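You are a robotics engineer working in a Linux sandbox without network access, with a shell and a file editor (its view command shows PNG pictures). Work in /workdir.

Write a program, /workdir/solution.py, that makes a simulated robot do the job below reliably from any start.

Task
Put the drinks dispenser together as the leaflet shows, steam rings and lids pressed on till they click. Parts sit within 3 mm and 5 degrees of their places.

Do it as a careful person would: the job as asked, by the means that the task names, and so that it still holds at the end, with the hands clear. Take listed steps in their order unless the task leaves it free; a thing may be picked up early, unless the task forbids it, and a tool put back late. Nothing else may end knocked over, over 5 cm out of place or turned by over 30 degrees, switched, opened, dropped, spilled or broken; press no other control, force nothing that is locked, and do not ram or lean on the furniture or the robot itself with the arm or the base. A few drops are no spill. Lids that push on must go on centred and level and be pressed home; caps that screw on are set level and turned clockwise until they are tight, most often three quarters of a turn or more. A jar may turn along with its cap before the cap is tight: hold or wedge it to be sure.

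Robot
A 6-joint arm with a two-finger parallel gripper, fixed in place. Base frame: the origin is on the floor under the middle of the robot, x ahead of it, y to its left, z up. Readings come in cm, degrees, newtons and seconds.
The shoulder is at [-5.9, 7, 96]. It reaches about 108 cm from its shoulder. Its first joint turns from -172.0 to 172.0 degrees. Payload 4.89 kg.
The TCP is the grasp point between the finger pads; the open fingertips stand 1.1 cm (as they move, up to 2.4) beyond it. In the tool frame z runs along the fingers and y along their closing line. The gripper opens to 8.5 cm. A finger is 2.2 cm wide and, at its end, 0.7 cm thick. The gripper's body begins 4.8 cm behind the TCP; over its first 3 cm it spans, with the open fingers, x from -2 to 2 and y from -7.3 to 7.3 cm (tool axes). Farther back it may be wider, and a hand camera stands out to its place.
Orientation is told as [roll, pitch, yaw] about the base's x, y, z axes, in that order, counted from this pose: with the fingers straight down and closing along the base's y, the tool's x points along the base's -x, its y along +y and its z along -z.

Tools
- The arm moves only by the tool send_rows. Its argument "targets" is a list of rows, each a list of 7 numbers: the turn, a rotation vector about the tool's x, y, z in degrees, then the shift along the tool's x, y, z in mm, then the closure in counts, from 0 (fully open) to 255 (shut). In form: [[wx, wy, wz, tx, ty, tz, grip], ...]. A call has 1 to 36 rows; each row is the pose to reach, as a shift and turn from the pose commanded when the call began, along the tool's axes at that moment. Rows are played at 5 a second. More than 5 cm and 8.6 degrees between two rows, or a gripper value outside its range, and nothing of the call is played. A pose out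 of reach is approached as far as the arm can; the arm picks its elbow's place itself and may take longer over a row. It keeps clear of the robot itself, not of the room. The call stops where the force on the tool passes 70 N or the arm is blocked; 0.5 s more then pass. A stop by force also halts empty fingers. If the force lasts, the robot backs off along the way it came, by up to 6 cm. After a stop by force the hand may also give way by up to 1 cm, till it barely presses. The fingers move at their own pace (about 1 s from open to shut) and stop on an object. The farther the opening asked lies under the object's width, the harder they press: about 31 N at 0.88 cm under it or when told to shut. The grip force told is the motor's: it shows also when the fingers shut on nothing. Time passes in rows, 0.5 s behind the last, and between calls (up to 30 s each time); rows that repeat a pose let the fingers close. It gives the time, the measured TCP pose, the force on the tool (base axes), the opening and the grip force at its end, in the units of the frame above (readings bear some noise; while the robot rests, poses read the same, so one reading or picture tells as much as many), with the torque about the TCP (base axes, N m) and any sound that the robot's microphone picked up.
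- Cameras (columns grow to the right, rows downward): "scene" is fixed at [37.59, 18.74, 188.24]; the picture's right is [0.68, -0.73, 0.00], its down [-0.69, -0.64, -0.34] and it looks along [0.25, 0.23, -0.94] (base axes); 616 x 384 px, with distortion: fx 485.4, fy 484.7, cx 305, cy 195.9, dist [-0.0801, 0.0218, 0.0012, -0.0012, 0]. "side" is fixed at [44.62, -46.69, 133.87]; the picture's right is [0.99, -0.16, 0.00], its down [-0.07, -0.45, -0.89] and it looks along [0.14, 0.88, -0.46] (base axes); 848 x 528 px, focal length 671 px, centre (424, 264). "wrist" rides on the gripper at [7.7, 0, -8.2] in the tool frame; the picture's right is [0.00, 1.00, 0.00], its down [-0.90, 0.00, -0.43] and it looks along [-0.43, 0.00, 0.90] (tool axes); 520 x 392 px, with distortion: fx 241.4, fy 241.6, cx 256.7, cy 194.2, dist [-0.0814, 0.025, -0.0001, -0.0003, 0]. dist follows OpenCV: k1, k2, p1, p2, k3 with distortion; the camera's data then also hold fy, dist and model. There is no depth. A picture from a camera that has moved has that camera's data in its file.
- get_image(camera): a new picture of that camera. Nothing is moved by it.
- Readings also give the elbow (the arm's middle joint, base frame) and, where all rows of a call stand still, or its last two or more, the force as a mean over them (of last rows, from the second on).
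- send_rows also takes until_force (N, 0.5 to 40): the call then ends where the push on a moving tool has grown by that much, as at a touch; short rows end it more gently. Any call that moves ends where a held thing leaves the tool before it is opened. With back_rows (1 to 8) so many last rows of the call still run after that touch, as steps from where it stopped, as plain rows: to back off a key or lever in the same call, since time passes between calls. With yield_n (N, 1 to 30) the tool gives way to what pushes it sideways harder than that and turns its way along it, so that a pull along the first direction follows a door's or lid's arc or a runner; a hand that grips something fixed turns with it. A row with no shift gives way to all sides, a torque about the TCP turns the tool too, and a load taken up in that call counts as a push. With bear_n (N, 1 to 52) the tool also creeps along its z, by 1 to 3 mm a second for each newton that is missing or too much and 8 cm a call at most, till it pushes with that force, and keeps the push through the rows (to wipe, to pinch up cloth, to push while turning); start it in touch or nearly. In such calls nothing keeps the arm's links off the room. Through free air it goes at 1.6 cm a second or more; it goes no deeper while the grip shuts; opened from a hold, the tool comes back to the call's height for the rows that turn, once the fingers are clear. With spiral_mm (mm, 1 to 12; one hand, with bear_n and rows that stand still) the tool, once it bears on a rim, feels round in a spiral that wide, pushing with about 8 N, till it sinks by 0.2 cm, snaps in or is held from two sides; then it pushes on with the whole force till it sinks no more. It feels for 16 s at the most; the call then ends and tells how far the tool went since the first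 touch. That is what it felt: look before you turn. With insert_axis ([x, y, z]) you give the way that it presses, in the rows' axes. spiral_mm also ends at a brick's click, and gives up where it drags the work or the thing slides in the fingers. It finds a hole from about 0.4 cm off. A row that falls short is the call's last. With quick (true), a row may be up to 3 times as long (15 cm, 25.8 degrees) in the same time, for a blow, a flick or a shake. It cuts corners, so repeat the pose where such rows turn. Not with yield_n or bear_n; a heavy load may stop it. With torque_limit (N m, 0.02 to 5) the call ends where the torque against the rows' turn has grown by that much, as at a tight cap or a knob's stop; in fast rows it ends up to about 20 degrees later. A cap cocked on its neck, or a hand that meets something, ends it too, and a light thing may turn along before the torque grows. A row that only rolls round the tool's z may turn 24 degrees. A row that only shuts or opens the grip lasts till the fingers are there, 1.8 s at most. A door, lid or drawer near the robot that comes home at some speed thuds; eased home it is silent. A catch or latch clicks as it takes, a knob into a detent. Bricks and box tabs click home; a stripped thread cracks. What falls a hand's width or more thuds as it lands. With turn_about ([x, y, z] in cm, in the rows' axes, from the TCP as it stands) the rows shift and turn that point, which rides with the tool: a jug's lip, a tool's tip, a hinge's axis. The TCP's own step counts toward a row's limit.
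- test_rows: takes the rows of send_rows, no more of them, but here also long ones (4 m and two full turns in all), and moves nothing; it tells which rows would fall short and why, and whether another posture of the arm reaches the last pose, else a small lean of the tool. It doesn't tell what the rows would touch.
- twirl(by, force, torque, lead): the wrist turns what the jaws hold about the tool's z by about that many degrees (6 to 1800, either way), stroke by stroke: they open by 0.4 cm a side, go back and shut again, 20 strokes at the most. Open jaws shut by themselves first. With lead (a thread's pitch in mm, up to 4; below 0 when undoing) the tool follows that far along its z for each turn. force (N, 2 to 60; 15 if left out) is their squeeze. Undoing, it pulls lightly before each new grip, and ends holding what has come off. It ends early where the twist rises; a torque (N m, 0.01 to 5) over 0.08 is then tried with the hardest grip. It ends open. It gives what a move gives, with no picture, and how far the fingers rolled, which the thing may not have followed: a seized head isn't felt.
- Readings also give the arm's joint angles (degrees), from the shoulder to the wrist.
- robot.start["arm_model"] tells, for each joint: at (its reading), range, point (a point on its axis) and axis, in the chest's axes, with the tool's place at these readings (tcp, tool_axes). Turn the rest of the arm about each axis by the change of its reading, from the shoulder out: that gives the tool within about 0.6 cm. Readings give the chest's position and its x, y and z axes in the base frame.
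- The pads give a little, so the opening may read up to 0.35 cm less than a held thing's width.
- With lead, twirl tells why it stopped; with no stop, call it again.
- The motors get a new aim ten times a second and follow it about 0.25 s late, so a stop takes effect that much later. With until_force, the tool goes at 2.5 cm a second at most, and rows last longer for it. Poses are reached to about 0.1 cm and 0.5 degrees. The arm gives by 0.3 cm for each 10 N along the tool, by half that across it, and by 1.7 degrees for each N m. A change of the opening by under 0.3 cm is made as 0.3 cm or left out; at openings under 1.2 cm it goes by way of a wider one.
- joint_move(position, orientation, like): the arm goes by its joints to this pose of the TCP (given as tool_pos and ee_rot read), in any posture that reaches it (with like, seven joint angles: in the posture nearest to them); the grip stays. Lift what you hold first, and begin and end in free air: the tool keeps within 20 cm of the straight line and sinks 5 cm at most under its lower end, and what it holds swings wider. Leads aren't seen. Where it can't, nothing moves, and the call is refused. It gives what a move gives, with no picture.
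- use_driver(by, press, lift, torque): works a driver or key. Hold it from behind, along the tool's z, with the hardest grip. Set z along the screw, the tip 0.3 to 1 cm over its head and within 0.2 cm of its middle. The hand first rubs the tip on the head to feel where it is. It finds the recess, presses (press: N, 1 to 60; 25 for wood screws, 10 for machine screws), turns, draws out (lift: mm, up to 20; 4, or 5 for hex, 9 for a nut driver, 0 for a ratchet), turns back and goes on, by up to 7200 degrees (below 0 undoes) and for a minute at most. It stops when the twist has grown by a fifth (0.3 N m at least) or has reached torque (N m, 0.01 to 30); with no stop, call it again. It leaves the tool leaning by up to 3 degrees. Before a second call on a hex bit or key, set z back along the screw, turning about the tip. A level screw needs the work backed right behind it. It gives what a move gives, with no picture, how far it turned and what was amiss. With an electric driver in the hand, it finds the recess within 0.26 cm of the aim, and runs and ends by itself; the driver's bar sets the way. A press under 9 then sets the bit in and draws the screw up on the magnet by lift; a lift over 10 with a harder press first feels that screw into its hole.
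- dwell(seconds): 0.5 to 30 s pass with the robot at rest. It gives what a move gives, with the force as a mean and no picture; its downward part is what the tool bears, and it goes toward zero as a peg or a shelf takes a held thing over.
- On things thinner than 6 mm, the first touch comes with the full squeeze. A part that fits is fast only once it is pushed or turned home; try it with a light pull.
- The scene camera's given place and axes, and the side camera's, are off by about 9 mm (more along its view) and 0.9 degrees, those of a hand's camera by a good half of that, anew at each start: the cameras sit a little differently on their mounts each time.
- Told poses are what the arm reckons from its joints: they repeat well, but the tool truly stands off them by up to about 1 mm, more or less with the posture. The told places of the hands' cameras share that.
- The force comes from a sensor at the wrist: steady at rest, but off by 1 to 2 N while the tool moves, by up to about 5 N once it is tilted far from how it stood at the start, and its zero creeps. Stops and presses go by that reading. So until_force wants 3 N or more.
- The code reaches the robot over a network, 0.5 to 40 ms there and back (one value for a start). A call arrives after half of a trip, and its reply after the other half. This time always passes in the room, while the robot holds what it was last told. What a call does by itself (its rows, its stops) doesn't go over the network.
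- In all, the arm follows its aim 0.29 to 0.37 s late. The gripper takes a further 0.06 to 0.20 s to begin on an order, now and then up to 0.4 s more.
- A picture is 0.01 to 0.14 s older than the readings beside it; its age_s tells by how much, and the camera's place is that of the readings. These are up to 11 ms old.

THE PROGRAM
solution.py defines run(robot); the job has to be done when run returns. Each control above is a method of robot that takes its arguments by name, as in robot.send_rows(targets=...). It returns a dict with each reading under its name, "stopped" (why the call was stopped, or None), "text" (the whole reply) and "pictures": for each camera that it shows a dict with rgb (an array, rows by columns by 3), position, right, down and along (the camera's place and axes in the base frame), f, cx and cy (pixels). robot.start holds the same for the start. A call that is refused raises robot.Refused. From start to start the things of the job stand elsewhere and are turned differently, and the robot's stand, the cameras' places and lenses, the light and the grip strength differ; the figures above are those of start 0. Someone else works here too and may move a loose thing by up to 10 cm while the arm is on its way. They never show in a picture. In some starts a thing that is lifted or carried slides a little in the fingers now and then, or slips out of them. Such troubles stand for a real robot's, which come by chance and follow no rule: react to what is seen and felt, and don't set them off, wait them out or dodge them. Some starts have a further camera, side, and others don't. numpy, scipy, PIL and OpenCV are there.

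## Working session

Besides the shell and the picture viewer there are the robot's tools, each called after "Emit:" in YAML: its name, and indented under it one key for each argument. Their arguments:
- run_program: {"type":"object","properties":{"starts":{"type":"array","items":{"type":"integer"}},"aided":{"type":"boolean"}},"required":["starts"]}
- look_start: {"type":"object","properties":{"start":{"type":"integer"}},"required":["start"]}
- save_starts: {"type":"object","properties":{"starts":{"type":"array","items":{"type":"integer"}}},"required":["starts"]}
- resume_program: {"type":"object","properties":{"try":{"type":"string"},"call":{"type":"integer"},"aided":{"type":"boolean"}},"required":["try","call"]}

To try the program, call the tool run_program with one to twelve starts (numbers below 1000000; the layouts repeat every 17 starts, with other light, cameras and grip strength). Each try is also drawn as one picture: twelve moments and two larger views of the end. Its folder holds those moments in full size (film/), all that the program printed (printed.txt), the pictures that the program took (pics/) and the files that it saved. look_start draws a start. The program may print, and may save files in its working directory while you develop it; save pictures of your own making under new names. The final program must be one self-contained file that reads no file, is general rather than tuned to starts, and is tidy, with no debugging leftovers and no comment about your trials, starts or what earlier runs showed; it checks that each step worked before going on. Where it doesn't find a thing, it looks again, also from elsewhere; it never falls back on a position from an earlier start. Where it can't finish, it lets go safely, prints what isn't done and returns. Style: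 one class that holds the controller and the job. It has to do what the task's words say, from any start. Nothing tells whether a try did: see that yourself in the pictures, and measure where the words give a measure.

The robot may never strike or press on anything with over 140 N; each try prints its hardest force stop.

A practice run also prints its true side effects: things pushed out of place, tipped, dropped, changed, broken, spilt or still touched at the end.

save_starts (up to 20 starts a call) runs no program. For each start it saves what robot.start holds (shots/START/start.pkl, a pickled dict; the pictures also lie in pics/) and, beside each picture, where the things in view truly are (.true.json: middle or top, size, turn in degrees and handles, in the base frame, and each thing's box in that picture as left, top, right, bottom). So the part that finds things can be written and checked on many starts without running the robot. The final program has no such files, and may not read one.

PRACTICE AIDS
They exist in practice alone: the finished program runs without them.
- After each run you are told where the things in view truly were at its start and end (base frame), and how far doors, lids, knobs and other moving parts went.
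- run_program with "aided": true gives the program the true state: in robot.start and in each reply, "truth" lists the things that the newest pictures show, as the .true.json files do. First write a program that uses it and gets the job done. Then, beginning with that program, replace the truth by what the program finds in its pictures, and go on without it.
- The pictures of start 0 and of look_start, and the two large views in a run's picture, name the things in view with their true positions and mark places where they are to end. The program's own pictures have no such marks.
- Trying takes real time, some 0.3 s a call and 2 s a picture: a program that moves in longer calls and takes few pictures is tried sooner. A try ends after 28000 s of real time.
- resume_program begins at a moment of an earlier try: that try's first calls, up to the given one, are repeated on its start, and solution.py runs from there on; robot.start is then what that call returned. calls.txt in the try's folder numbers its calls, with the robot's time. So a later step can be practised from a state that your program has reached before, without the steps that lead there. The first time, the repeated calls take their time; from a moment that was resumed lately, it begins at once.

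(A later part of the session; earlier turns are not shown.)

```bash
cd /workdir; cat src/a_geometry.py src/b_shapes.py
```

```text
"""Assembles the drinks dispenser in the leaflet's order.

Lengths are in cm, poses are 4 x 4 matrices in the robot's base frame. Every thing has a small solid model.
The models are fitted to the edges in the wrist camera's pictures, and they also serve to choose grips and paths
that touch nothing.
"""
from collections import namedtuple
from contextlib import suppress
from functools import partial
from itertools import permutations, product
from types import SimpleNamespace

import cv2
import numpy as np
from scipy import ndimage
from scipy.spatial import ConvexHull
from scipy.spatial.transform import Rotation

X, Y, Z = np.eye(3)


# ---------------------------------------------------------------- poses

def norm(v):
    return np.linalg.norm(v, axis=-1)


def unit(v):
    return v / np.maximum(norm(v), 1e-9)[..., None]


def frame(rotation=np.eye(3), place=(0, 0, 0)):
    rotation, place = np.asarray(rotation, float), np.asarray(place, float)
    pose = np.zeros(np.broadcast_shapes(rotation.shape[:-2], place.shape[:-1]) + (4, 4))
    pose[..., :3, :3], pose[..., :3, 3], pose[..., 3, 3] = rotation, place, 1
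    return pose


def shift(*place):
    return frame(place=place[0] if len(place) == 1 else place)


def turn(axis, degrees):
    return frame(Rotation.from_rotvec(np.multiply.outer(np.radians(degrees), axis)).as_matrix())


def twist(step):
    """The pose for a shift (first three) and a rotation vector (last three)."""
    return frame(Rotation.from_rotvec(step[3:]).as_matrix(), step[:3])


def untwist(pose):
    return np.concatenate([pose[..., :3, 3], Rotation.from_matrix(pose[..., :3, :3]).as_rotvec()], -1)


def inverse(pose):
    back = np.swapaxes(pose[..., :3, :3], -1, -2)
    return frame(back, -(back @ pose[..., :3, 3:])[..., 0])


def moved(pose, points):
    return points @ np.swapaxes(pose[..., :3, :3], -1, -2) + pose[..., None, :3, 3]


def angle_between(a, b):
    return np.degrees(np.arccos(np.clip((a * b).sum(-1), -1, 1)))


def heading(pose):
    return np.degrees(np.arctan2(pose[1, 0], pose[0, 0]))


def bearing(degrees):
    a = np.radians(degrees)
    return np.stack([np.cos(a), np.sin(a), 0 * a], -1)


def blend(start, end, shares):
    """Poses on the straight way from start to end."""
    swing = Rotation.from_matrix(end[:3, :3] @ start[:3, :3].T).as_rotvec()
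    shares = np.asarray(shares, float)[:, None]
    return frame(Rotation.from_rotvec(shares * swing).as_matrix() @ start[:3, :3],
                 start[:3, 3] + shares * (end[:3, 3] - start[:3, 3]))


def gaps(path):
    """Shift and turn (degrees) between the poses of a path."""
    steps = untwist(inverse(path[:-1]) @ path[1:])
    return norm(steps[:, :3]), np.degrees(norm(steps[:, 3:]))


def line(*poses, step=0.5):
    path = [poses[0][None]]
    for start, end in zip(poses, poses[1:]):
        far, swing = gaps(np.array([start, end]))
        count = int(max(far[0] / step, swing[0] / (4 * step))) + 1
        path.append(blend(start, end, np.arange(1, count + 1) / count))
    return np.concatenate(path)


# ---------------------------------------------------------------- the arm and the hand

UPPER_ARM, FOREARM, SIDE_STEP, WRIST_LINK, HAND_LENGTH = 42.5, 39.2, 13.4, 10.0, 24.2
FULL_STRETCH = 81.4
FULL_OPENING = 8.5
FINGERS_DOWN = np.diag([-1.0, 1.0, -1.0])
CAMERA_MOUNT = frame(np.array([[0, 1, 0], [-0.9031, 0, -0.4294], [-0.4294, 0, 0.9031]]).T, (7.7, 0, -8.2))


def posture(poses, shoulder):
    """For tool poses: base turn, reach and height of the wrist, slope of the wrist link, wrist bend, tool roll."""
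    along = poses[..., :3, 2]
    wrist = poses[..., :3, 3] - HAND_LENGTH * along - shoulder
    base = np.arctan2(wrist[..., 1], wrist[..., 0]) - np.arcsin(SIDE_STEP / np.maximum(norm(wrist[..., :2]), 14))
    out, across = bearing(np.degrees(base)), bearing(np.degrees(base) + 90)
    link = unit(np.cross(along, across))
    inner = wrist - WRIST_LINK * link
    return np.stack([base, (inner * out).sum(-1), inner[..., 2], np.arctan2(link[..., 2], (link * out).sum(-1)),
                     np.radians(angle_between(along, across)),
                     np.arctan2((poses[..., :3, 1] * link).sum(-1), -(poses[..., :3, 0] * link).sum(-1))], -1)


def arm_frames(q, shoulder):
    """For postures: the tool pose and the points elbow, forearm's end, wrist, hand's root."""
    base, reach, height, slope, bend, roll = (q[..., i, None] for i in range(6))
    out, across = bearing(np.degrees(q[..., 0])), bearing(np.degrees(q[..., 0]) + 90)
    link = np.cos(slope) * out + np.sin(slope) * Z
    along = np.cos(bend) * across + np.sin(bend) * np.cross(across, link)
    tool_x = np.sin(roll) * np.cross(link, along) - np.cos(roll) * link
    inner = shoulder + reach * out + height * Z
    root = inner + SIDE_STEP * across + WRIST_LINK * link
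    span = np.hypot(reach, height)
    lean = np.arctan2(height, reach) + np.arccos(np.clip(
        (UPPER_ARM ** 2 + span ** 2 - FOREARM ** 2) / (2 * UPPER_ARM * span), -1, 1))
    elbow = shoulder + UPPER_ARM * (np.cos(lean) * out + np.sin(lean) * Z)
    pose = frame(np.stack([tool_x, np.cross(along, tool_x), along], -1), root + HAND_LENGTH * along)
    return pose, elbow, inner, inner + SIDE_STEP * across, root


def stretch(q):
    return np.hypot(q[..., 1], q[..., 2])


def reachable(q):
    return ((stretch(q) < FULL_STRETCH) & (q[..., 1] > 17) & (abs(q[..., 0]) < np.radians(165))
            & (abs(q[..., 3]) < np.radians(80)) & (abs(q[..., 4] - np.pi / 2) < np.radians(72))
            & (abs(q[..., 5]) < np.radians(170)))


def fingertip(opening):
    """How far the fingertips stand beyond the TCP."""
    return np.sqrt(5.714 ** 2 - (opening / 2 - 0.49) ** 2) - 3.203


def hand_balls(opening):
    """Balls (x, y, z, radius) that fill the hand at this opening, in the tool frame. The pads come first."""
    half, tip = opening / 2, fingertip(opening)
    inner, outer = np.array([half + 0.75, tip - 4.45]), np.array([half + 2.55, tip - 5.1])
    knuckle = np.array([np.interp(opening, (0, 5), (5.7, 6.25)), np.interp(opening, (0, 5.25, 8.5), (-6.5, -7.7, -8.95))])
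    finger = [(x, half + 0.35, tip - back, 0.35) for x in (-0.75, 0, 0.75) for back in np.arange(0.35, 3.75, 0.6)]
    finger += [(x, half + y, tip, 0) for x in (-1.1, 0, 1.1) for y in (0, 0.7)]
    finger += [(x, half + 0.82, tip - back, 0.5) for x in (-0.55, 0.55) for back in (1.1, 1.9, 2.7, 3.5)]
    for start, end, count, wide, radius in ((inner, outer, 3, 0.7, 0.7), (inner, (1.3, -7.75), 4, 1.15, 0.7),
                                            (outer, knuckle, 5, 0.55, 0.75), (knuckle, (3, -10), 3, 0.5, 0.9)):
        finger += [(x, y, z, radius) for y, z in np.linspace(start, end, count) for x in (-wide, wide)]
    rest = [(0, y, -6.45, 1.55) for y in (-1.3, 0, 1.3)] + [(0, y, -8.4, 2) for y in (-2.5, 0, 2.5)]
    rest += [(0, 0, z, 4) for z in (-12.8, -15, -18)] + [(0, 0, -21, 4.6), (8.15, 0, -10, 2), (5.8, 0, -11.2, 1.2)]
    rest += [(-4.4, y, z, 1.6) for y in (-0.7, 0.7) for z in (-9.7, -11.4)]
    return np.concatenate([np.stack([finger, np.multiply(finger, (1, -1, 1, 1))], 1).reshape(-1, 4), rest])


# ---------------------------------------------------------------- solid models

def block(x, y, z):
    """A box from three ranges; a single number stands for plus and minus that much."""
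    return np.array([(-a, a) if np.isscalar(a) else sorted(a) for a in (x, y, z)], float).T


def corners(box):
    return np.array(list(product(*box.T)))


def lattice(low, high, step):
    axes = [(a + b) / 2 + step * (np.arange(n) - (n - 1) / 2)
            for a, b in zip(low, high) for n in [int((b - a) / step + 1e-6) + 1]]
    return np.stack(np.meshgrid(*axes, indexing="ij"), -1).reshape(-1, len(axes))


def box_distance(boxes, points):
    beyond = abs(points[..., None, :] - boxes.mean(-2)) - np.ptp(boxes, axis=-2) / 2
    return norm(np.maximum(beyond, 0)) + np.minimum(beyond.max(-1), 0)


def distance(shape, points):
    """Signed distance of points (n x 3, in the shape's frame) from its surface."""
    found = box_distance(shape.boxes, points).min(1, initial=np.inf)
    if len(shape.profile):
        start, side = shape.profile, np.roll(shape.profile, -1, 0) - shape.profile
        flat = np.stack([norm(points[:, :2]), points[:, 2]], -1)[:, None] - start
        share = np.clip((flat * side).sum(-1) / (side * side).sum(-1), 0, 1)
        level = flat[..., 1] / np.where(side[:, 1] == 0, 1e-12, side[:, 1])
        crossed = ((flat[..., 1] < 0) != (flat[..., 1] < side[:, 1])) & (flat[..., 0] < level * side[:, 0])
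        found = np.minimum(found, norm(flat - share[..., None] * side).min(1) * (1 - 2 * (crossed.sum(1) % 2)))
    return found


def pierces(boxes, eye, rays):
    """Which boxes each ray meets between the eye and its end."""
    near, far = 0, 1
    for axis in range(3):
        a, b = (boxes[:, :, axis].T - eye[axis])[:, None] / (rays[:, axis, None] + 1e-12)
        near, far = np.maximum(near, np.minimum(a, b)), np.minimum(far, np.maximum(a, b))
    return near < far


def blocks(shape, eye, rays):
    """Whether the shape lies on each ray, between the eye and the ray's end."""
    met = pierces(shape.bounds[None], eye, rays)[:, 0]
    if not met.any():
        return met
    rays = rays[met]
    hit = pierces(shape.boxes, eye, rays).any(1)
    if len(shape.profile):
        (r0, z0), (dr, dz) = shape.profile.T, (np.roll(shape.profile, -1, 0) - shape.profile).T
        dz = np.where(dz == 0, 1e-3, dz)
        radius, growth = dz * r0 + dr * (eye[2] - z0), dr * rays[:, 2:]
        a = dz ** 2 * (rays[:, :2] ** 2).sum(1)[:, None] - growth ** 2
        b = dz ** 2 * (rays[:, :2] @ eye[:2])[:, None] - radius * growth
        square = b * b - a * (dz ** 2 * (eye[:2] @ eye[:2]) - radius ** 2)
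        for sign in (-1, 1):
            at = (sign * np.sqrt(np.maximum(square, 0)) - b) / np.where(a == 0, 1e-12, a)
            share = (eye[2] + at * rays[:, 2:] - z0) / dz
            hit |= ((square > 0) & (at > 0) & (at < 1) & (share >= 0) & (share <= 1)).any(1)
    met[met] = hit
    return met


def along_line(start, end, step):
    count = int(norm(end - start) / step) + 1
    points = start + (np.arange(count) + 0.5)[:, None] / count * (end - start)
    return np.stack([points, np.tile(unit(end - start), (count, 1))], 1)


def along_circle(centre, radius, step):
    angles = np.linspace(0, 360, 4 * int(1.5 * radius / step + 2), endpoint=False)
    return np.stack([centre + radius * bearing(angles), bearing(angles + 90)], 1)


def along_box(box, step):
    ends = corners(box)
    return np.concatenate([along_line(a, b, step) for a in ends for b in ends
                           if (b > a).sum() == 1 and (b >= a).all()])


def some(points, count):
    return points[np.random.default_rng(0).permutation(len(points))[:count]]


def solid(name, boxes=(), profile=(), marks=(), step=0.35, rests=(), leans=(), alike=()):
    """A model from boxes and a (radius, height) profile round the z axis.

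    Marks are further edges on its faces. Rests and leans are the turns from upright (axis, degrees) in which it
    may lie on the flat or be propped up. Alike are the moves after which it looks nearly the same.
    It holds its edges (points with their directions), points on its skin and the corners of its convex pieces.
    """
    shape = SimpleNamespace(name=name, boxes=np.reshape(boxes, (-1, 2, 3)), profile=np.reshape(profile, (-1, 2)),
                            step=step, rests=[np.eye(4)] + [turn(*tip) for tip in rests], alike=[np.eye(4), *alike])
    shape.tips = shape.rests + [turn(*tip) for tip in leans]
    shape.round = len(shape.profile) > 0 and shape.profile[:, 0].max() > 1
    edges = [along_circle(z * Z, r, step) for r, z in shape.profile if r > 0]
    for box in shape.boxes:
        points, ways = along_box(box, step).swapaxes(0, 1)
        across, up = np.roll(ways, 1, 1), np.roll(ways, 2, 1)
        filled = sum(distance(shape, points + 0.03 * (a * across + b * up)) < 0 for a in (-1, 1) for b in (-1, 1))
        edges.append(np.stack([points, ways], 1)[filled % 2 == 1])
    shape.rim = np.concatenate([np.concatenate(edges)[:, 0]] + [corners(box) for box in shape.boxes])
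    shape.edges = np.concatenate(edges + list(marks))
    shape.bounds = np.array([shape.rim.min(0), shape.rim.max(0)])
    shape.middle, shape.radius = shape.bounds.mean(0), norm(shape.rim - shape.bounds.mean(0)).max()
    skin = [along_circle(z * Z, r, 2 * step)[:, 0] for ends in zip(shape.profile, np.roll(shape.profile, -1, 0))
            for r, z in along_line(*ends, 2 * step)[:, 0] if r > 0]
    for (low, high), axis in product(shape.boxes, np.eye(3, dtype=bool)):
        inner = lattice(low, np.maximum(low, high - step), 2 * step) + np.minimum(step, high - low) / 2
        skin += [np.unique(np.where(axis, side, inner), axis=0) for side in (low, high)]
    skin = np.concatenate(skin)
    shape.skin = skin[distance(shape, skin) > -0.01]
    ring = bearing(np.arange(0, 360, 30))
    shape.pieces = [corners(box) for box in shape.boxes] + [
        np.concatenate([r0 * ring + z0 * Z, r1 * ring + z1 * Z])
        for (r0, z0), (r1, z1) in zip(shape.profile, shape.profile[1:]) if z1 > z0]
    return shape


PITCH = 7.8
HOLE_Y, SEAT_Y, BAY_Y = -4.5, 3.9, -5.03
FLOOR_Z, SHELF_Z, TOP_Z, RAIL_Z = 1.2, 11.7, 15.0, 15.75
LANES = (-PITCH, 0.0, PITCH)
SIDES = (-1, 1)
LEANS = [(X, a) for a in (25, 50, 130, 155)]

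BODY = solid(
    "body", step=0.7,
    boxes=[block(11.92, (-0.7, 8.25), (0, TOP_Z)), block(12, (-8.2, -0.7), (0, FLOOR_Z)),
           block(12, (-7.9, -0.7), (10.5, SHELF_Z)), block(10.15, (-2.1, -0.7), (FLOOR_Z, 2.1))]
    + [block((10.15 * s, 10.95 * s), (-8.2, -0.7), (FLOOR_Z, 2.1)) for s in SIDES]
    + [block((x + 2.78 * s, x + 3.18 * s), (SEAT_Y - 3, SEAT_Y + 3), (TOP_Z, RAIL_Z)) for x in LANES for s in SIDES]
    + [block((x - 2.2, x + 2.2), (SEAT_Y + 3.68 * s, SEAT_Y + 4.08 * s), (TOP_Z, RAIL_Z)) for x in LANES for s in SIDES],
    marks=[along_circle(np.array([x, HOLE_Y, SHELF_Z]), 0.95, 0.25) for x in LANES]
    + [along_box(block((x - 1.8, x + 1.8), (SEAT_Y - 1.4, SEAT_Y + 1.4), (15.02, 15.02)), 0.7) for x in LANES])
PAN = solid(
    "drip pan", step=0.5,
    boxes=[block(9.96, 2.77, (0, 0.3)), block(1.73, (-7.16, -2.77), (0.22, 1.22))]
    + [block(9.96, (2.54 * s, 2.77 * s), (0, 1.4)) for s in SIDES]
    + [block((9.74 * s, 9.96 * s), 2.77, (0, 1.4)) for s in SIDES])
GRID = solid(
    "drip grid", step=0.5, alike=[shift(0, y, 0) for y in (-2, -1, 1, 2)],
    boxes=[block(10, (y - 0.27, y + 0.27), (0.54, 1.08)) for y in np.arange(-2.5, 3)]
    + [block((x - 0.28, x + 0.28), 2.35, (0, 0.54)) for x in (-9.28, 0, 9.28)])
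NOZZLE = solid(
    "nozzle", step=0.25, rests=[(X, 76), (X, 180)], leans=LEANS + [(X, 100)],
    profile=[(0.39, 0), (0.84, 0.12), (0.85, 2.2), (1.39, 2.26), (1.39, 3.13), (0.39, 3.2)])
FUNNEL = solid(
    "funnel", rests=[(X, 71.6), (X, 180)], leans=LEANS + [(X, 100)],
    profile=[(1.5, 0), (1.8, 0), (1.8, 1.3), (2.6, 2.4), (2.6, 3.4), (2.3, 3.4), (2.3, 2.4), (1.5, 1.3), (0.5, 1.3),
             (0.5, 1.0), (1.5, 1.0)])
RING = solid(
    "steam ring", rests=[(X, 90), (X, 180)], leans=LEANS,
    profile=[(1.92, 0), (2.22, 0), (2.22, 0.6), (2.6, 0.64), (2.6, 1.33), (1.31, 1.38), (1.31, 0.6), (1.92, 0.6)])
CANISTER = solid(
    "canister", step=0.45, rests=[(Y, 90), (Y, -90), (X, -90), (X, 180)], leans=[(X, 125), (X, 15)],
    boxes=[block(2.66, 3.56, (0, 0.3)), block(0.88, (-9.16, -3.56), (1.72, 2.65))]
    + [block(2.66, (3.35 * s, 3.56 * s), (0, 6.6)) for s in SIDES]
    + [block((2.45 * s, 2.66 * s), 3.56, (0, 6.6)) for s in SIDES],
    profile=[(0, 0.3), (0.24, 0.3), (0.24, 1.72), (0, 1.72)])
STIRRER = solid(
    "stirrer", step=0.3, rests=[(X, 90), (X, 103)], leans=LEANS + [(X, 70)], alike=turn(Z, (30, 60)),
    boxes=[block((0.6 * s, 1.9 * s), 0.14, (0.4, 2.35)) for s in SIDES]
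    + [block(0.14, (0.6 * s, 1.9 * s), (0.4, 2.35)) for s in SIDES],
    profile=[(0.35, 0), (1.9, 0), (1.9, 0.4), (0.7, 0.4), (0.7, 5.57), (0, 5.7), (0, 1.6), (0.35, 1.6)])
LID = solid(
    "lid", rests=[(X, 180), (Y, 152), (Y, -152)], leans=[(X, 20), (Y, 20), (X, 80), (Y, 80)],
    boxes=[block(2.28, 3.2, (0, 0.63)), block(2.66, 3.57, (0.63, 1.38)), block(0.45, 1.75, (1.38, 2.57))])
HOLDER = solid("holder", profile=[(0.96, 0), (1.65, 0), (1.65, 1.15), (0.96, 1.15)])
HOLDER_PLACES = ((-11, 6.8, 1), (-5.8, 6.8, 1), (8, 6.8, 1))
BOARD = solid("board", step=1.0, boxes=[block(14, 16.5, (0, 1))])
LEAFLET = solid("leaflet", step=1.5, boxes=[block(21, (0, 30), (0, 0.1))])
LEAFLET.tips = [turn(X, 60)]
```

```bash
cd /workdir; cat src/c_vision.py
```

```text
# ---------------------------------------------------------------- pictures

COLOURS = ("table", "board", "grey", "white", "paper", "blue", "red", "orange", "brown", "green")
FLAVOURS = ("orange", "brown", "green")
WOOD = np.array([1, 0.84, 0.47])


def hues(light):
    hue, saturation, value = cv2.split(cv2.cvtColor(light.astype(np.float32), cv2.COLOR_RGB2HSV))
    return (hue + 40) % 360 - 40, saturation, value, saturation * value


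def white_balance(views):
    """Gains that bring the table's wood to a fixed colour."""
    light = np.concatenate([view.light[view.clear][::7] for view in views])[None]
    hue, saturation, value, _ = hues(light)
    wood = (hue > 34) & (hue < 75) & (saturation > 0.35) & (value > 0.08)
    unclipped = light[wood & (value < 0.95)]
    return WOOD / np.median(unclipped / unclipped[:, :1], 0) / np.median(value[wood])


def excess_blur(views):
    """How much wider than one pixel the strongest edges are."""
    ratios = []
    for view in views:
        grey = view.light.mean(2)
        fine, coarse = (norm(np.dstack(np.gradient(image))) for image in (grey, cv2.GaussianBlur(grey, (0, 0), 1.5)))
        strong = view.clear & (coarse > np.quantile(coarse[view.clear], 0.99))
        ratios.append((fine[strong] / coarse[strong]).mean())
    return np.sqrt(np.clip(1.5 ** 2 / max(np.median(ratios) ** 2 - 1, 0.1) - 1, 0.02, 2))


def sharpen(view, blur):
    blurred = view.light
    for _ in range(5):
        view.light = view.light + cv2.GaussianBlur(blurred - cv2.GaussianBlur(view.light, (0, 0), blur), (0, 0), 0.6 * blur)


def classify(view, gains):
    """Marks each pixel with one bit for each colour that it may have."""
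    hue, saturation, value, chroma = hues(cv2.GaussianBlur(view.light, (0, 0), 0.5) * gains)

    def tinted(low, high, least):
        return (hue > low) & (hue <= high) & (saturation > least)

    grey, vivid = saturation < 0.36, (chroma > 0.44) | ((saturation > 0.955) & (chroma > 0.08))
    masks = (tinted(37, 65, 0.3), tinted(24, 37, 0.3) & ~vivid | tinted(28, 37, 0.3), grey, grey & (value > 0.1),
             (saturation < 0.25) & (value > 0.3), tinted(200, 245, 0.42), tinted(-15, 7, 0.7) & (chroma > 0.03),
             tinted(7, 26, 0.4) & vivid, tinted(4, 21, 0.2) & ~vivid, tinted(85, 175, 0.25))
    view.colours = sum(mask.astype(np.uint16) << bit for bit, mask in enumerate(masks))


def has_colour(view, pixels, *names):
    return pick(view.colours, pixels) & sum(1 << COLOURS.index(name) for name in names) > 0


def project(view, points):
    """Pixels of points in the base frame; those outside the lens's field go far off the picture."""
    local = (points - view.pose[:3, 3]) @ view.pose[:3, :3]
    depth = np.maximum(local[..., 2], 1e-3)
    x, y = local[..., 0] / depth, local[..., 1] / depth
    square = x * x + y * y
    k1, k2, p1, p2 = view.distortion[:4]
    gain = 1 + square * (k1 + square * k2)
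    bent = np.stack([x * gain + 2 * p1 * x * y + p2 * (square + 2 * x * x),
                     y * gain + 2 * p2 * x * y + p1 * (square + 2 * y * y)], -1)
    return np.where((square < 2.6)[..., None], bent * view.focal + view.centre, -1000)


def make_view(picture, opening, correction):
    """A wrist picture with its lens, its corrected pose and the mask of what the hand leaves clear."""
    axes = Rotation.from_matrix(np.transpose([picture[k] for k in ("right", "down", "along")])).as_matrix()
    rgb = np.asarray(picture["rgb"], np.float32)
    view = SimpleNamespace(light=cv2.GaussianBlur((rgb / 255) ** 2.2, (0, 0), 0.5),
                           focal=np.array([picture["f"], picture.get("fy", picture["f"])]),
                           centre=np.array([picture["cx"], picture["cy"]]), distortion=picture.get("dist", [0] * 4),
                           told=frame(axes, picture["position"]), pose=CAMERA_MOUNT @ correction)
    clear = np.zeros(rgb.shape[:2], np.uint8)
    clear[4:-4, 4:-4] = 1
    balls = hand_balls(opening)
    depths = (balls[:, :3] - view.pose[:3, 3]) @ view.pose[:3, 2]
    for pixel, size in zip(project(view, balls[:, :3]), view.focal[0] * (balls[:, 3] + 0.15) / np.maximum(depths, 1)):
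        cv2.circle(clear, tuple(pixel.astype(int).tolist()), int(size), 0, -1)
    view.clear, view.pose = clear > 0, view.told @ correction
    return view


def pick(image, pixels):
    column, row = np.moveaxis(np.clip(np.rint(pixels), 0, np.array(image.shape[1::-1]) - 1).astype(int), -1, 0)
    return image[row, column]


def hidden(view, points, things, slack=0.1):
    """Which points are covered by the things."""
    eye = view.pose[:3, 3]
    rays = points - eye
    rays = rays * (1 - slack / norm(rays))[:, None]
    covered = np.zeros(len(points), bool)
    for thing in things:
        axes = thing.pose[:3, :3]
        covered |= blocks(thing.shape, (eye - thing.pose[:3, 3]) @ axes, rays @ axes)
    return covered


def outline(shape, eye):
    """The shape's edges and the limbs of its round faces as seen from the eye, in its own frame."""
    found = [shape.edges]
    for (r0, z0), (r1, z1) in zip(shape.profile, shape.profile[1:]):
        if z1 > z0:
            cosine = (r0 + (r1 - r0) / (z1 - z0) * (eye[2] - z0)) / max(norm(eye[:2]), 1e-6)
            for side in SIDES if abs(cosine) < 1 else ():
                out = bearing(np.degrees(np.arctan2(eye[1], eye[0]) + side * np.arccos(cosine)))
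                found.append(along_line(r0 * out + z0 * Z, r1 * out + z1 * Z, 0.7 * shape.step))
    return np.concatenate(found)


def match_edges(view, thing, others, reach):
    """Looks for the thing's visible edges within reach (pixels) of where its pose puts them.

    Gives the edges' points, their normals in the picture, the offsets to the steps found and their strengths.
    """
    edges = outline(thing.shape, moved(inverse(thing.pose), view.pose[None, :3, 3])[0])
    points, ways = moved(thing.pose, edges[:, 0]), edges[:, 1] @ thing.pose[:3, :3].T
    pixels = project(view, points)
    seen = pick(view.clear, pixels) & (abs((ways * unit(points - view.pose[:3, 3])).sum(1)) < 0.97)
    seen[seen] = ~hidden(view, points[seen], [thing] + others)
    points, ways, pixels = points[seen], ways[seen], pixels[seen]
    if not len(points):
        return points, pixels, np.zeros(0), np.zeros(0)
    tangents = unit(project(view, points + 0.02 * ways) - pixels)
    normals = tangents[:, ::-1] * (1, -1)
    offsets = np.arange(-reach - 1, reach + 1.1, 0.5)
    strips = (pixels[:, None] + normals[:, None] * offsets[:, None]).astype(np.float32)
    light = sum(cv2.remap(view.light, strips + np.float32(s * tangents[:, None]), None, cv2.INTER_CUBIC)
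                for s in (-1, 0, 1)) / 3
    steps = norm(light[:, 2:] - light[:, :-2])
    before, here, after = steps[:, :-2], steps[:, 1:-1], steps[:, 2:]
    contrast = here / (norm(light[:, 2:-2]) + 0.01) ** 0.7 * (here >= before) * (here > after)
    offsets = offsets[2:-2]
    best = np.arange(len(points)), (np.sqrt(contrast) * np.exp(-(offsets / reach) ** 2)).argmax(1)
    fine = 0.25 * (before[best] - after[best]) / np.minimum(before[best] - 2 * here[best] + after[best], -1e-9)
    return points, normals, (offsets[best[1]] + fine) * (contrast[best] > 0), np.clip(contrast[best] / 0.12 - 0.2, 0, 1)


def edge_equations(view, thing, others, reach, pivot):
    """Linear equations for a small move of the thing (about the pivot, base axes) and of the camera (its own axes).

    Each row is six terms for the thing, six for the camera, the offset in pixels and the edge's weight.
    """
    points, normals, offsets, weights = match_edges(view, thing, others, reach)
    local = (points - view.pose[:3, 3]) @ view.pose[:3, :3]
    slope = view.focal[0] / local[:, 2:] * np.column_stack([normals, -(normals * local[:, :2]).sum(1) / local[:, 2]])
    pull = slope @ view.pose[:3, :3].T
    return np.column_stack([pull, np.cross(points - pivot, pull), -slope, -np.cross(local, slope), offsets, weights])


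def solve(terms, offsets, weights, reach, stiffness, drift):
    """The robust least-squares step, with a spring that pulls back the drift so far."""
    step = np.zeros(terms.shape[1])
    for _ in range(5):
        trust = 0.3 * weights / (1 + ((terms @ step - offsets) / (0.3 * reach)) ** 2) / reach
        step = np.linalg.solve(terms.T @ (terms * trust[:, None]) + stiffness, terms.T @ (trust * offsets) - stiffness @ drift)
    return step


def middle(thing):
    return thing.pose[:3, :3] @ thing.shape.middle + thing.pose[:3, 3]


def put(thing, pose):
    return SimpleNamespace(**{**vars(thing), "pose": pose})


def without(things, *left_out):
    return [thing for thing in things if not any(thing is other for other in left_out)]


def nudged(thing, step, pivot):
    return put(thing, shift(pivot) @ twist(step) @ shift(-pivot) @ thing.pose)


def springs(spread, axes=np.eye(3)):
    """The stiffness for these spreads (cm, then degrees) along and about the axes."""
    both = np.kron(np.eye(2), axes)
    return both @ np.diag(np.concatenate([spread[:3], np.radians(spread[3:])]) ** -2.0) @ both.T


def in_front(view, thing, others):
    """Those of the others that may cover the thing in this view."""
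    rays = np.array([middle(t) for t in [thing] + others]) - view.pose[:3, 3]
    sizes = np.degrees(np.arcsin(np.minimum(np.array([t.shape.radius + 0.5 for t in [thing] + others]) / norm(rays), 1)))
    return [t for t, near in zip(others, angle_between(rays[1:], rays[0]) < sizes[0] + sizes[1:]) if near]


def fit_together(things, views, others, stiffness, reaches):
    """The things, moved as one until their edges lie on those in the pictures."""
    covers, drift = [in_front(view, things[0], others) for view in views], np.zeros(6)
    for reach in reaches:
        pivot = middle(things[0])
        rows = np.concatenate([edge_equations(view, thing, cover + without(things, thing), reach, pivot)
                               for view, cover in zip(views, covers) for thing in things])
        step = solve(rows[:, :6], rows[:, 12], rows[:, 13], reach, stiffness, drift)
        things, drift = [nudged(thing, step, pivot) for thing in things], drift + step
    return things


def fit(thing, views, others, stiffness, reaches=(5, 3, 2, 1.5, 1.5)):
    return fit_together([thing], views, others, stiffness, reaches)[0]


def calibrate(body, views, correction):
    """Fits the body and the camera's place on the hand together. Gives both, and corrects the views."""
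    stiffness = np.diag(np.concatenate([np.diag(springs((5, 5, 5, 0.02, 0.02, 20))), np.diag(springs((1, 1, 1, 1, 1, 1)))]))
    for reach in (14, 14, 10, 10, 7, 7, 5, 4, 3, 2, 1.5, 1.5):
        rows = np.concatenate([edge_equations(view, body, [], reach, middle(body)) for view in views])
        step = solve(rows[:, :12], rows[:, 12], rows[:, 13], reach, stiffness, np.concatenate([np.zeros(6), untwist(correction)]))
        body, correction = nudged(body, step[:6], middle(body)), correction @ twist(step[6:])
        for view in views:
            view.pose = view.told @ correction
    return body, correction


def sightings(view, points, colour, things):
    """Which points are in sight and show the colour, and which are in sight."""
    pixels = project(view, points)
    seen = pick(view.clear, pixels)
    seen[seen] = ~hidden(view, points[seen], things)
    return seen & has_colour(view, pixels, *colour.split()), seen


def judge(thing, views, others, reach=1.5, by_colour=True):
    """Notes how well the pictures bear the thing out: its match (0 to 1) and the weight of its evidence."""
    good = edges = coloured = spots = 0
    skin = moved(thing.pose, thing.shape.skin)
    for view in views:
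        cover = in_front(view, thing, others)
        _, _, offsets, weights = match_edges(view, thing, cover, reach)
        good, edges = good + (weights * np.exp(-(offsets / (0.6 * reach)) ** 2)).sum(), edges + len(weights)
        yes, seen = sightings(view, skin, thing.colour, [thing] + cover)
        coloured, spots = coloured + yes.sum(), spots + seen.sum()
    thing.match = good / (edges + 10) * (min(1, 0.35 + coloured / (spots + 3)) if by_colour else 1)
    thing.evidence = (thing.match - 0.25) * edges ** 0.5
    return thing


def better(expected, other, margin=0.08):
    """The thing as expected, unless the other matches clearly better."""
    return other if other.match > expected.match + margin else expected


# ---------------------------------------------------------------- finding things

SURE, LIKELY = 0.52, 0.3


def inset(table, points):
    """How far points lie inside the table's edge."""
    return -(points[..., :2] @ table.sides[:, :2].T + table.sides[:, 2]).max(-1)


def support(table, points):
    """The height of the table or board under each point."""
    level = np.full(points.shape[:-1], table.level)
    for board in table.boards:
        level += (abs(moved(inverse(board.pose), points)[..., :2]) < BOARD.bounds[1, :2]).all(-1)
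    return level


def testimony(view, points, colour, things, table):
    """The weights for and against the colour at each point. Grey says little in front of what is grey itself."""
    yes, seen = sightings(view, points, colour, things)
    against, weights = seen & ~yes, yes.astype(float)
    if table and colour in ("grey", "white"):
        eye = view.pose[:3, 3]
        ground = eye + (points[yes] - eye) * ((eye[2] - table.level) / np.maximum(eye[2] - points[yes, 2:], 1))
        weights[yes] = np.where((inset(table, ground) < 0.5) | hidden(view, ground, things), 0.1, 1)
    return weights, against


def votes(views, points, colour, things, table=None):
    """For each point, the share of the views with a sight of it that show the colour there."""
    yes, no = np.sum([testimony(view, points.reshape(-1, 3), colour, things, table) for view in views], 0)
    return (yes / (yes + no + 0.5)).reshape(points.shape[:-1])


def sheet_of(low, high, height, step):
    """A level lattice with two index axes."""
    points = lattice((*low, height), (*high, height), step)
    return points.reshape(len(np.unique(points[:, 0])), -1, 3)


def find_body(views, low, high):
    """The body, found by the row of coloured patches on its dark top."""
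    grid = np.stack([sheet_of(low[:2], high[:2], z, 1.2) for z in np.arange(low[2], high[2], 1.5)])
    green = ndimage.gaussian_filter(votes(views, grid, "green", []), 0.7)
    peaks = (green == ndimage.maximum_filter(green, 3)) & (green > 0.1)
    patches = np.array([(x, SEAT_Y, TOP_Z) for x in LANES])
    dark = np.concatenate([lattice((-11.7, y, z), (11.7, y, z), 3.9) for y, z in
                           ((7.2, TOP_Z), (0.5, TOP_Z), (-3, SHELF_Z), (-7, SHELF_Z))])
    found = []
    for place in grid[peaks][np.argsort(-green[peaks])[:12]]:
        poses = np.concatenate([shift(place) @ turn(Z, np.arange(0, 360, 3)) @ shift(-patch) for patch in patches])
        merit = (votes(views, moved(poses, patches), " ".join(FLAVOURS), []).mean(1)
                 * votes(views, moved(poses, dark), "grey", []).mean(1) ** 3)
        found.append((merit.max(), poses[merit.argmax()]))
    bodies = []
    for _, pose in sorted(found, key=lambda f: -f[0])[:3]:
        for body in (pose, pose @ shift(patches[1]) @ turn(Z, 180) @ shift(-patches[1])):
            body = SimpleNamespace(shape=BODY, colour="grey", pose=body)
            body = fit(body, views, [], springs((3, 3, 3, 0.02, 0.02, 10)), (12, 9, 7, 5, 4, 3))
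            bodies.append(judge(body, views, [], 4))
    return max(bodies, key=lambda body: body.match, default=None)


def find_table(views, body):
    """The convex polygon round all the wood that lies at the level of the body's foot."""
    grid = sheet_of(body.pose[:2, 3] - 90, body.pose[:2, 3] + 90, body.pose[2, 3], 0.8)
    wood = ndimage.binary_opening(votes(views, grid, "table board", [body]) > 0.7)
    labels, _ = ndimage.label(ndimage.binary_dilation(wood, iterations=3))
    points = grid[wood & (np.bincount(labels[wood], minlength=labels.max() + 1) > 400)[labels]][:, :2]
    return SimpleNamespace(level=body.pose[2, 3], sides=ConvexHull(points).equations, low=points.min(0), high=points.max(0),
                           boards=[])


def find_boards(views, things, table):
    """The two rectangles of darker wood on the table."""
    grid, around = sheet_of(table.low, table.high, table.level + 1, 0.5), sheet_of((-23, -23), (23, 23), 0, 0.5)
    darker = np.float32(votes(views, grid, "board", things) - votes(views, grid, "table", things))
    turns, boards = turn(Z, np.arange(0, 180, 2)), []
    masks = [(abs(moved(inverse(turned), around)[..., :2]) < BOARD.bounds[1, :2]).all(-1) for turned in turns]
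    sums = np.array([cv2.filter2D(darker, -1, np.float32(mask / mask.sum()), borderType=cv2.BORDER_CONSTANT) for mask in masks])
    while len(boards) < 2 and sums.max() > 0.25:
        yaw, *cell = np.unravel_index(sums.argmax(), sums.shape)
        place = grid[tuple(cell)]
        board = SimpleNamespace(shape=BOARD, colour="board", pose=shift(place - Z) @ turns[yaw])
        boards.append(fit(board, views, things, springs((0.3, 0.3, 0.005, 0.03, 0.03, 1)), (4, 3, 2, 1.5)))
        sums[:, norm(grid - place) < 27] = 0
    return boards


def best_views(views, place, things, count):
    """The nearest views with a free sight of the place."""
    around = place + lattice((-2, -2, 0), (2, 2, 0), 1)
    worth = [sightings(view, around, "grey", things)[1].mean() / norm(view.pose[:3, 3] - place) for view in views]
    return [views[i] for i in np.argsort(worth)[::-1][:count] if worth[i] > 0]


def blobs(shape, colour, views, things, table, grid):
    """Places on the grid where a thing of this colour and size may be, the likeliest first."""
    inside = (inset(table, grid) > 0) & (norm(grid[..., :2]) < 112 + shape.radius / 2)
    share = np.zeros(inside.shape)
    for thing in things:
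        if thing.shape is LEAFLET:
            inside[inside] = distance(LEAFLET, moved(inverse(thing.pose), grid[inside])) > 2.5
    share[inside] = votes(views, grid[inside], colour, things, table)
    size = np.ptp(shape.bounds, axis=0)[:2].min() / norm(grid[0, 1] - grid[0, 0])
    share = ndimage.gaussian_filter(share, 0.22 * size)
    peaks = (share == ndimage.maximum_filter(share, int(0.7 * size))) & (share > 0.15)
    return grid[peaks][np.argsort(-share[peaks])]


def coverage(shape, poses, moves, screens):
    """For each pose and move, how much of the colour the shape's outline covers on the screens, less the rest."""
    merit = np.zeros((len(poses), len(moves)))
    centre = poses[0, :3, :3] @ shape.middle + poses[0, :3, 3]
    for screen in screens:
        def cast(points):
            local = (points - screen.eye) @ screen.axes.T
            return local[..., :2] / local[..., 2:] * screen.scale

        half = int(1.2 * shape.radius / screen.step) + 2
        pieces = [np.int32(8 * (cast(moved(poses, piece)) - cast(centre) + half)) for piece in shape.pieces]
        for i in range(len(poses)):
            mask = np.zeros((2 * half + 1,) * 2, np.float32)
            for piece in pieces:
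                cv2.fillConvexPoly(mask, cv2.convexHull(piece[i]), 1, shift=3)
            sums = cv2.matchTemplate(screen.weights, mask, cv2.TM_CCORR)
            merit[i] += pick(sums, cast(centre + moves) + len(sums) // 2)
    return merit


def stances(shape, colour, views, things, table, place, level):
    """The poses near the place whose outlines cover the colour best: upright first, then the likeliest others."""
    step, play = 0.7 * shape.step, 0.5 * shape.radius + 0.8
    half = int((1.2 * shape.radius + 1.6 * play) / step) + 4
    screens = []
    for view in views:
        eye, ahead = view.pose[:3, 3], unit(place - view.pose[:3, 3])
        right = unit(np.cross(view.pose[:3, 1], ahead))
        axes = np.array([right, np.cross(ahead, right), ahead])
        rays = place - eye + step * lattice((-half, -half), (half, half), 1)[:, ::-1] @ axes[:2]
        yes, no = testimony(view, eye + rays * (eye[2] - place[2]) / np.maximum(-rays[:, 2:], 1), colour, things, table)
        screens.append(SimpleNamespace(eye=eye, axes=axes, step=step, scale=norm(place - eye) / step,
                                       weights=np.float32(yes - 0.8 * no).reshape(2 * half + 1, -1)))

    def best(tip):
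        centre = np.array([*place[:2], level - moved(tip, shape.rim - shape.middle)[:, 2].min()])
        for yaws, span, gap in ((np.arange(0, 360, 15), play, 1.5 * step), (np.arange(-10, 11, 2), 4 * step, step)):
            turned = turn(Z, yaws) @ tip
            moves = lattice((-span, -span, 0), (span, span, 0), gap)
            merit = coverage(shape, shift(centre) @ turned @ shift(-shape.middle), moves, screens)
            yaw, move = np.unravel_index(merit.argmax(), merit.shape)
            tip, centre = turned[yaw], centre + moves[move]
        return merit.max(), shift(centre) @ tip @ shift(-shape.middle)

    yield best(shape.tips[0])
    yield from sorted(map(best, shape.tips[1:]), key=lambda found: -found[0])[:3]


def tilt(thing):
    return angle_between(thing.pose[:3, 2], Z)


def aligned(pose, axis, towards):
    """The pose, turned about its origin by the least that brings an axis (base frame) to a new direction."""
    return frame(turn(unit(np.cross(axis, towards)), angle_between(axis, towards))[:3, :3] @ pose[:3, :3], pose[:3, 3])


def lowest(thing):
    return moved(thing.pose, thing.shape.rim)[:, 2].min()


def settle(thing, views, others, table):
    """Prefers the thing at rest on the table or a board, where the pictures allow that."""
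    shape, up = thing.shape, thing.pose[2, :3]
    rests = np.array(shape.rests)[:, 2, :3]
    if shape.round:
        rests = np.column_stack([norm(rests[:, :2])[:, None] * unit(up[:2]), rests[:, 2]])
    rest = rests[np.argmax(rests @ up)]
    thing = judge(thing, views, others)
    thing.flat = False
    flat = put(thing, aligned(thing.pose @ shift(shape.middle), thing.pose[:3, :3] @ rest, Z) @ shift(-shape.middle))
    drop = support(table, middle(flat)[None])[0] - lowest(flat)
    if angle_between(rest, up) > 14 or abs(drop) > 0.7:
        return thing
    flat = fit(put(flat, shift(drop * Z) @ flat.pose), views, others, springs((1, 1, 0.005, 0.03, 0.03, 10)), (3, 2, 1.5, 1.5))
    flat = judge(flat, views, others)
    flat.flat = True
    flat.evidence *= 1.5 if shape is PAN else 1.3 if rest[2] > 0.99 else 1.15
    return max(flat, thing, key=lambda t: t.evidence)


def overlap(thing, others, margin=0.0):
    """How deep the thing, grown by the margin, reaches into the others."""
    skin = moved(thing.pose, thing.shape.skin)
    return max([0] + [margin + 1.5 * (t.shape is LEAFLET) - distance(t.shape, moved(inverse(t.pose), skin)).min() for t in others
                      if norm(middle(t) - middle(thing)) < t.shape.radius + thing.shape.radius + margin])


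def recognise(shape, colour, views, things, table, place, level):
    """The thing that best explains the pictures near the place."""
    views = best_views(views, place, things, 6 if shape.radius < 12 else 12)
    best = SimpleNamespace(shape=shape, colour=colour, pose=shift(place - shape.middle), match=0, evidence=-99, flat=False,
                           step=None)
    near = [t for t in things if any(in_front(view, best, [t]) for view in views)]
    reaches = [max(1, 1.6 * shape.step) * r for r in (4, 3)] + [3, 2, 2, 1.5]
    for merit, pose in stances(shape, colour, views, near, table, place, level) if views else ():
        for change in shape.alike if merit > 0 else ():
            thing = fit(put(best, pose @ change), views, near, springs((1, 1, 0.6, 8, 8, 20)), reaches)
            best = max(best, settle(thing, views, near, table), key=lambda t: t.evidence)
        if best.match > SURE + 0.08:
            break
    return best


def search(shape, colour, views, things, table, low, high, count, level=None):
    """Up to so many such things between two corners, the best first: on the table and its boards, or at a level."""
    grid, height = sheet_of(low, high, 0, 1.5 * shape.step), moved(shape.tips[0], shape.middle[None])[0, 2]
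    grid[..., 2] = height + (support(table, grid) if level is None else level)
    found = []
    for place in blobs(shape, colour, views, things, table, grid)[:count + 6]:
        sure = [t for t in found if t.match > SURE]
        if len(sure) >= count:
            break
        if all(norm(middle(t) - place) > 0.7 * shape.radius for t in sure):
            found.append(recognise(shape, colour, views, things + sure, table, place, place[2] - height))
    kept = []
    for thing in sorted(found, key=lambda t: -t.evidence):
        apart = all(norm(middle(t) - middle(thing)) > 0.9 * shape.radius for t in kept)
        if thing.match > LIKELY and apart and overlap(thing, things) < 0.5:
            kept.append(thing)
    return kept[:count]


def find_holders(views, boards, things):
    """The three holders for the nozzles, on whichever end of a board shows them."""
    rows = [[SimpleNamespace(shape=HOLDER, colour="table board", pose=board.pose @ turn(Z, yaw) @ shift(place))
             for place in HOLDER_PLACES] for board in boards for yaw in (0, 180)]
    for row in rows:
        for i, holder in enumerate(row):
            near = best_views(views, middle(holder), things, 5) or views[:1]
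            row[i] = judge(fit(holder, near, things, springs((0.3, 0.3, 0.02, 0.1, 0.1, 1)), (3, 2, 1.5)), near, things)
    best = max(rows, key=lambda row: sum(holder.match for holder in row), default=[])
    return best if sum(holder.match for holder in best) > 1.1 else []
```

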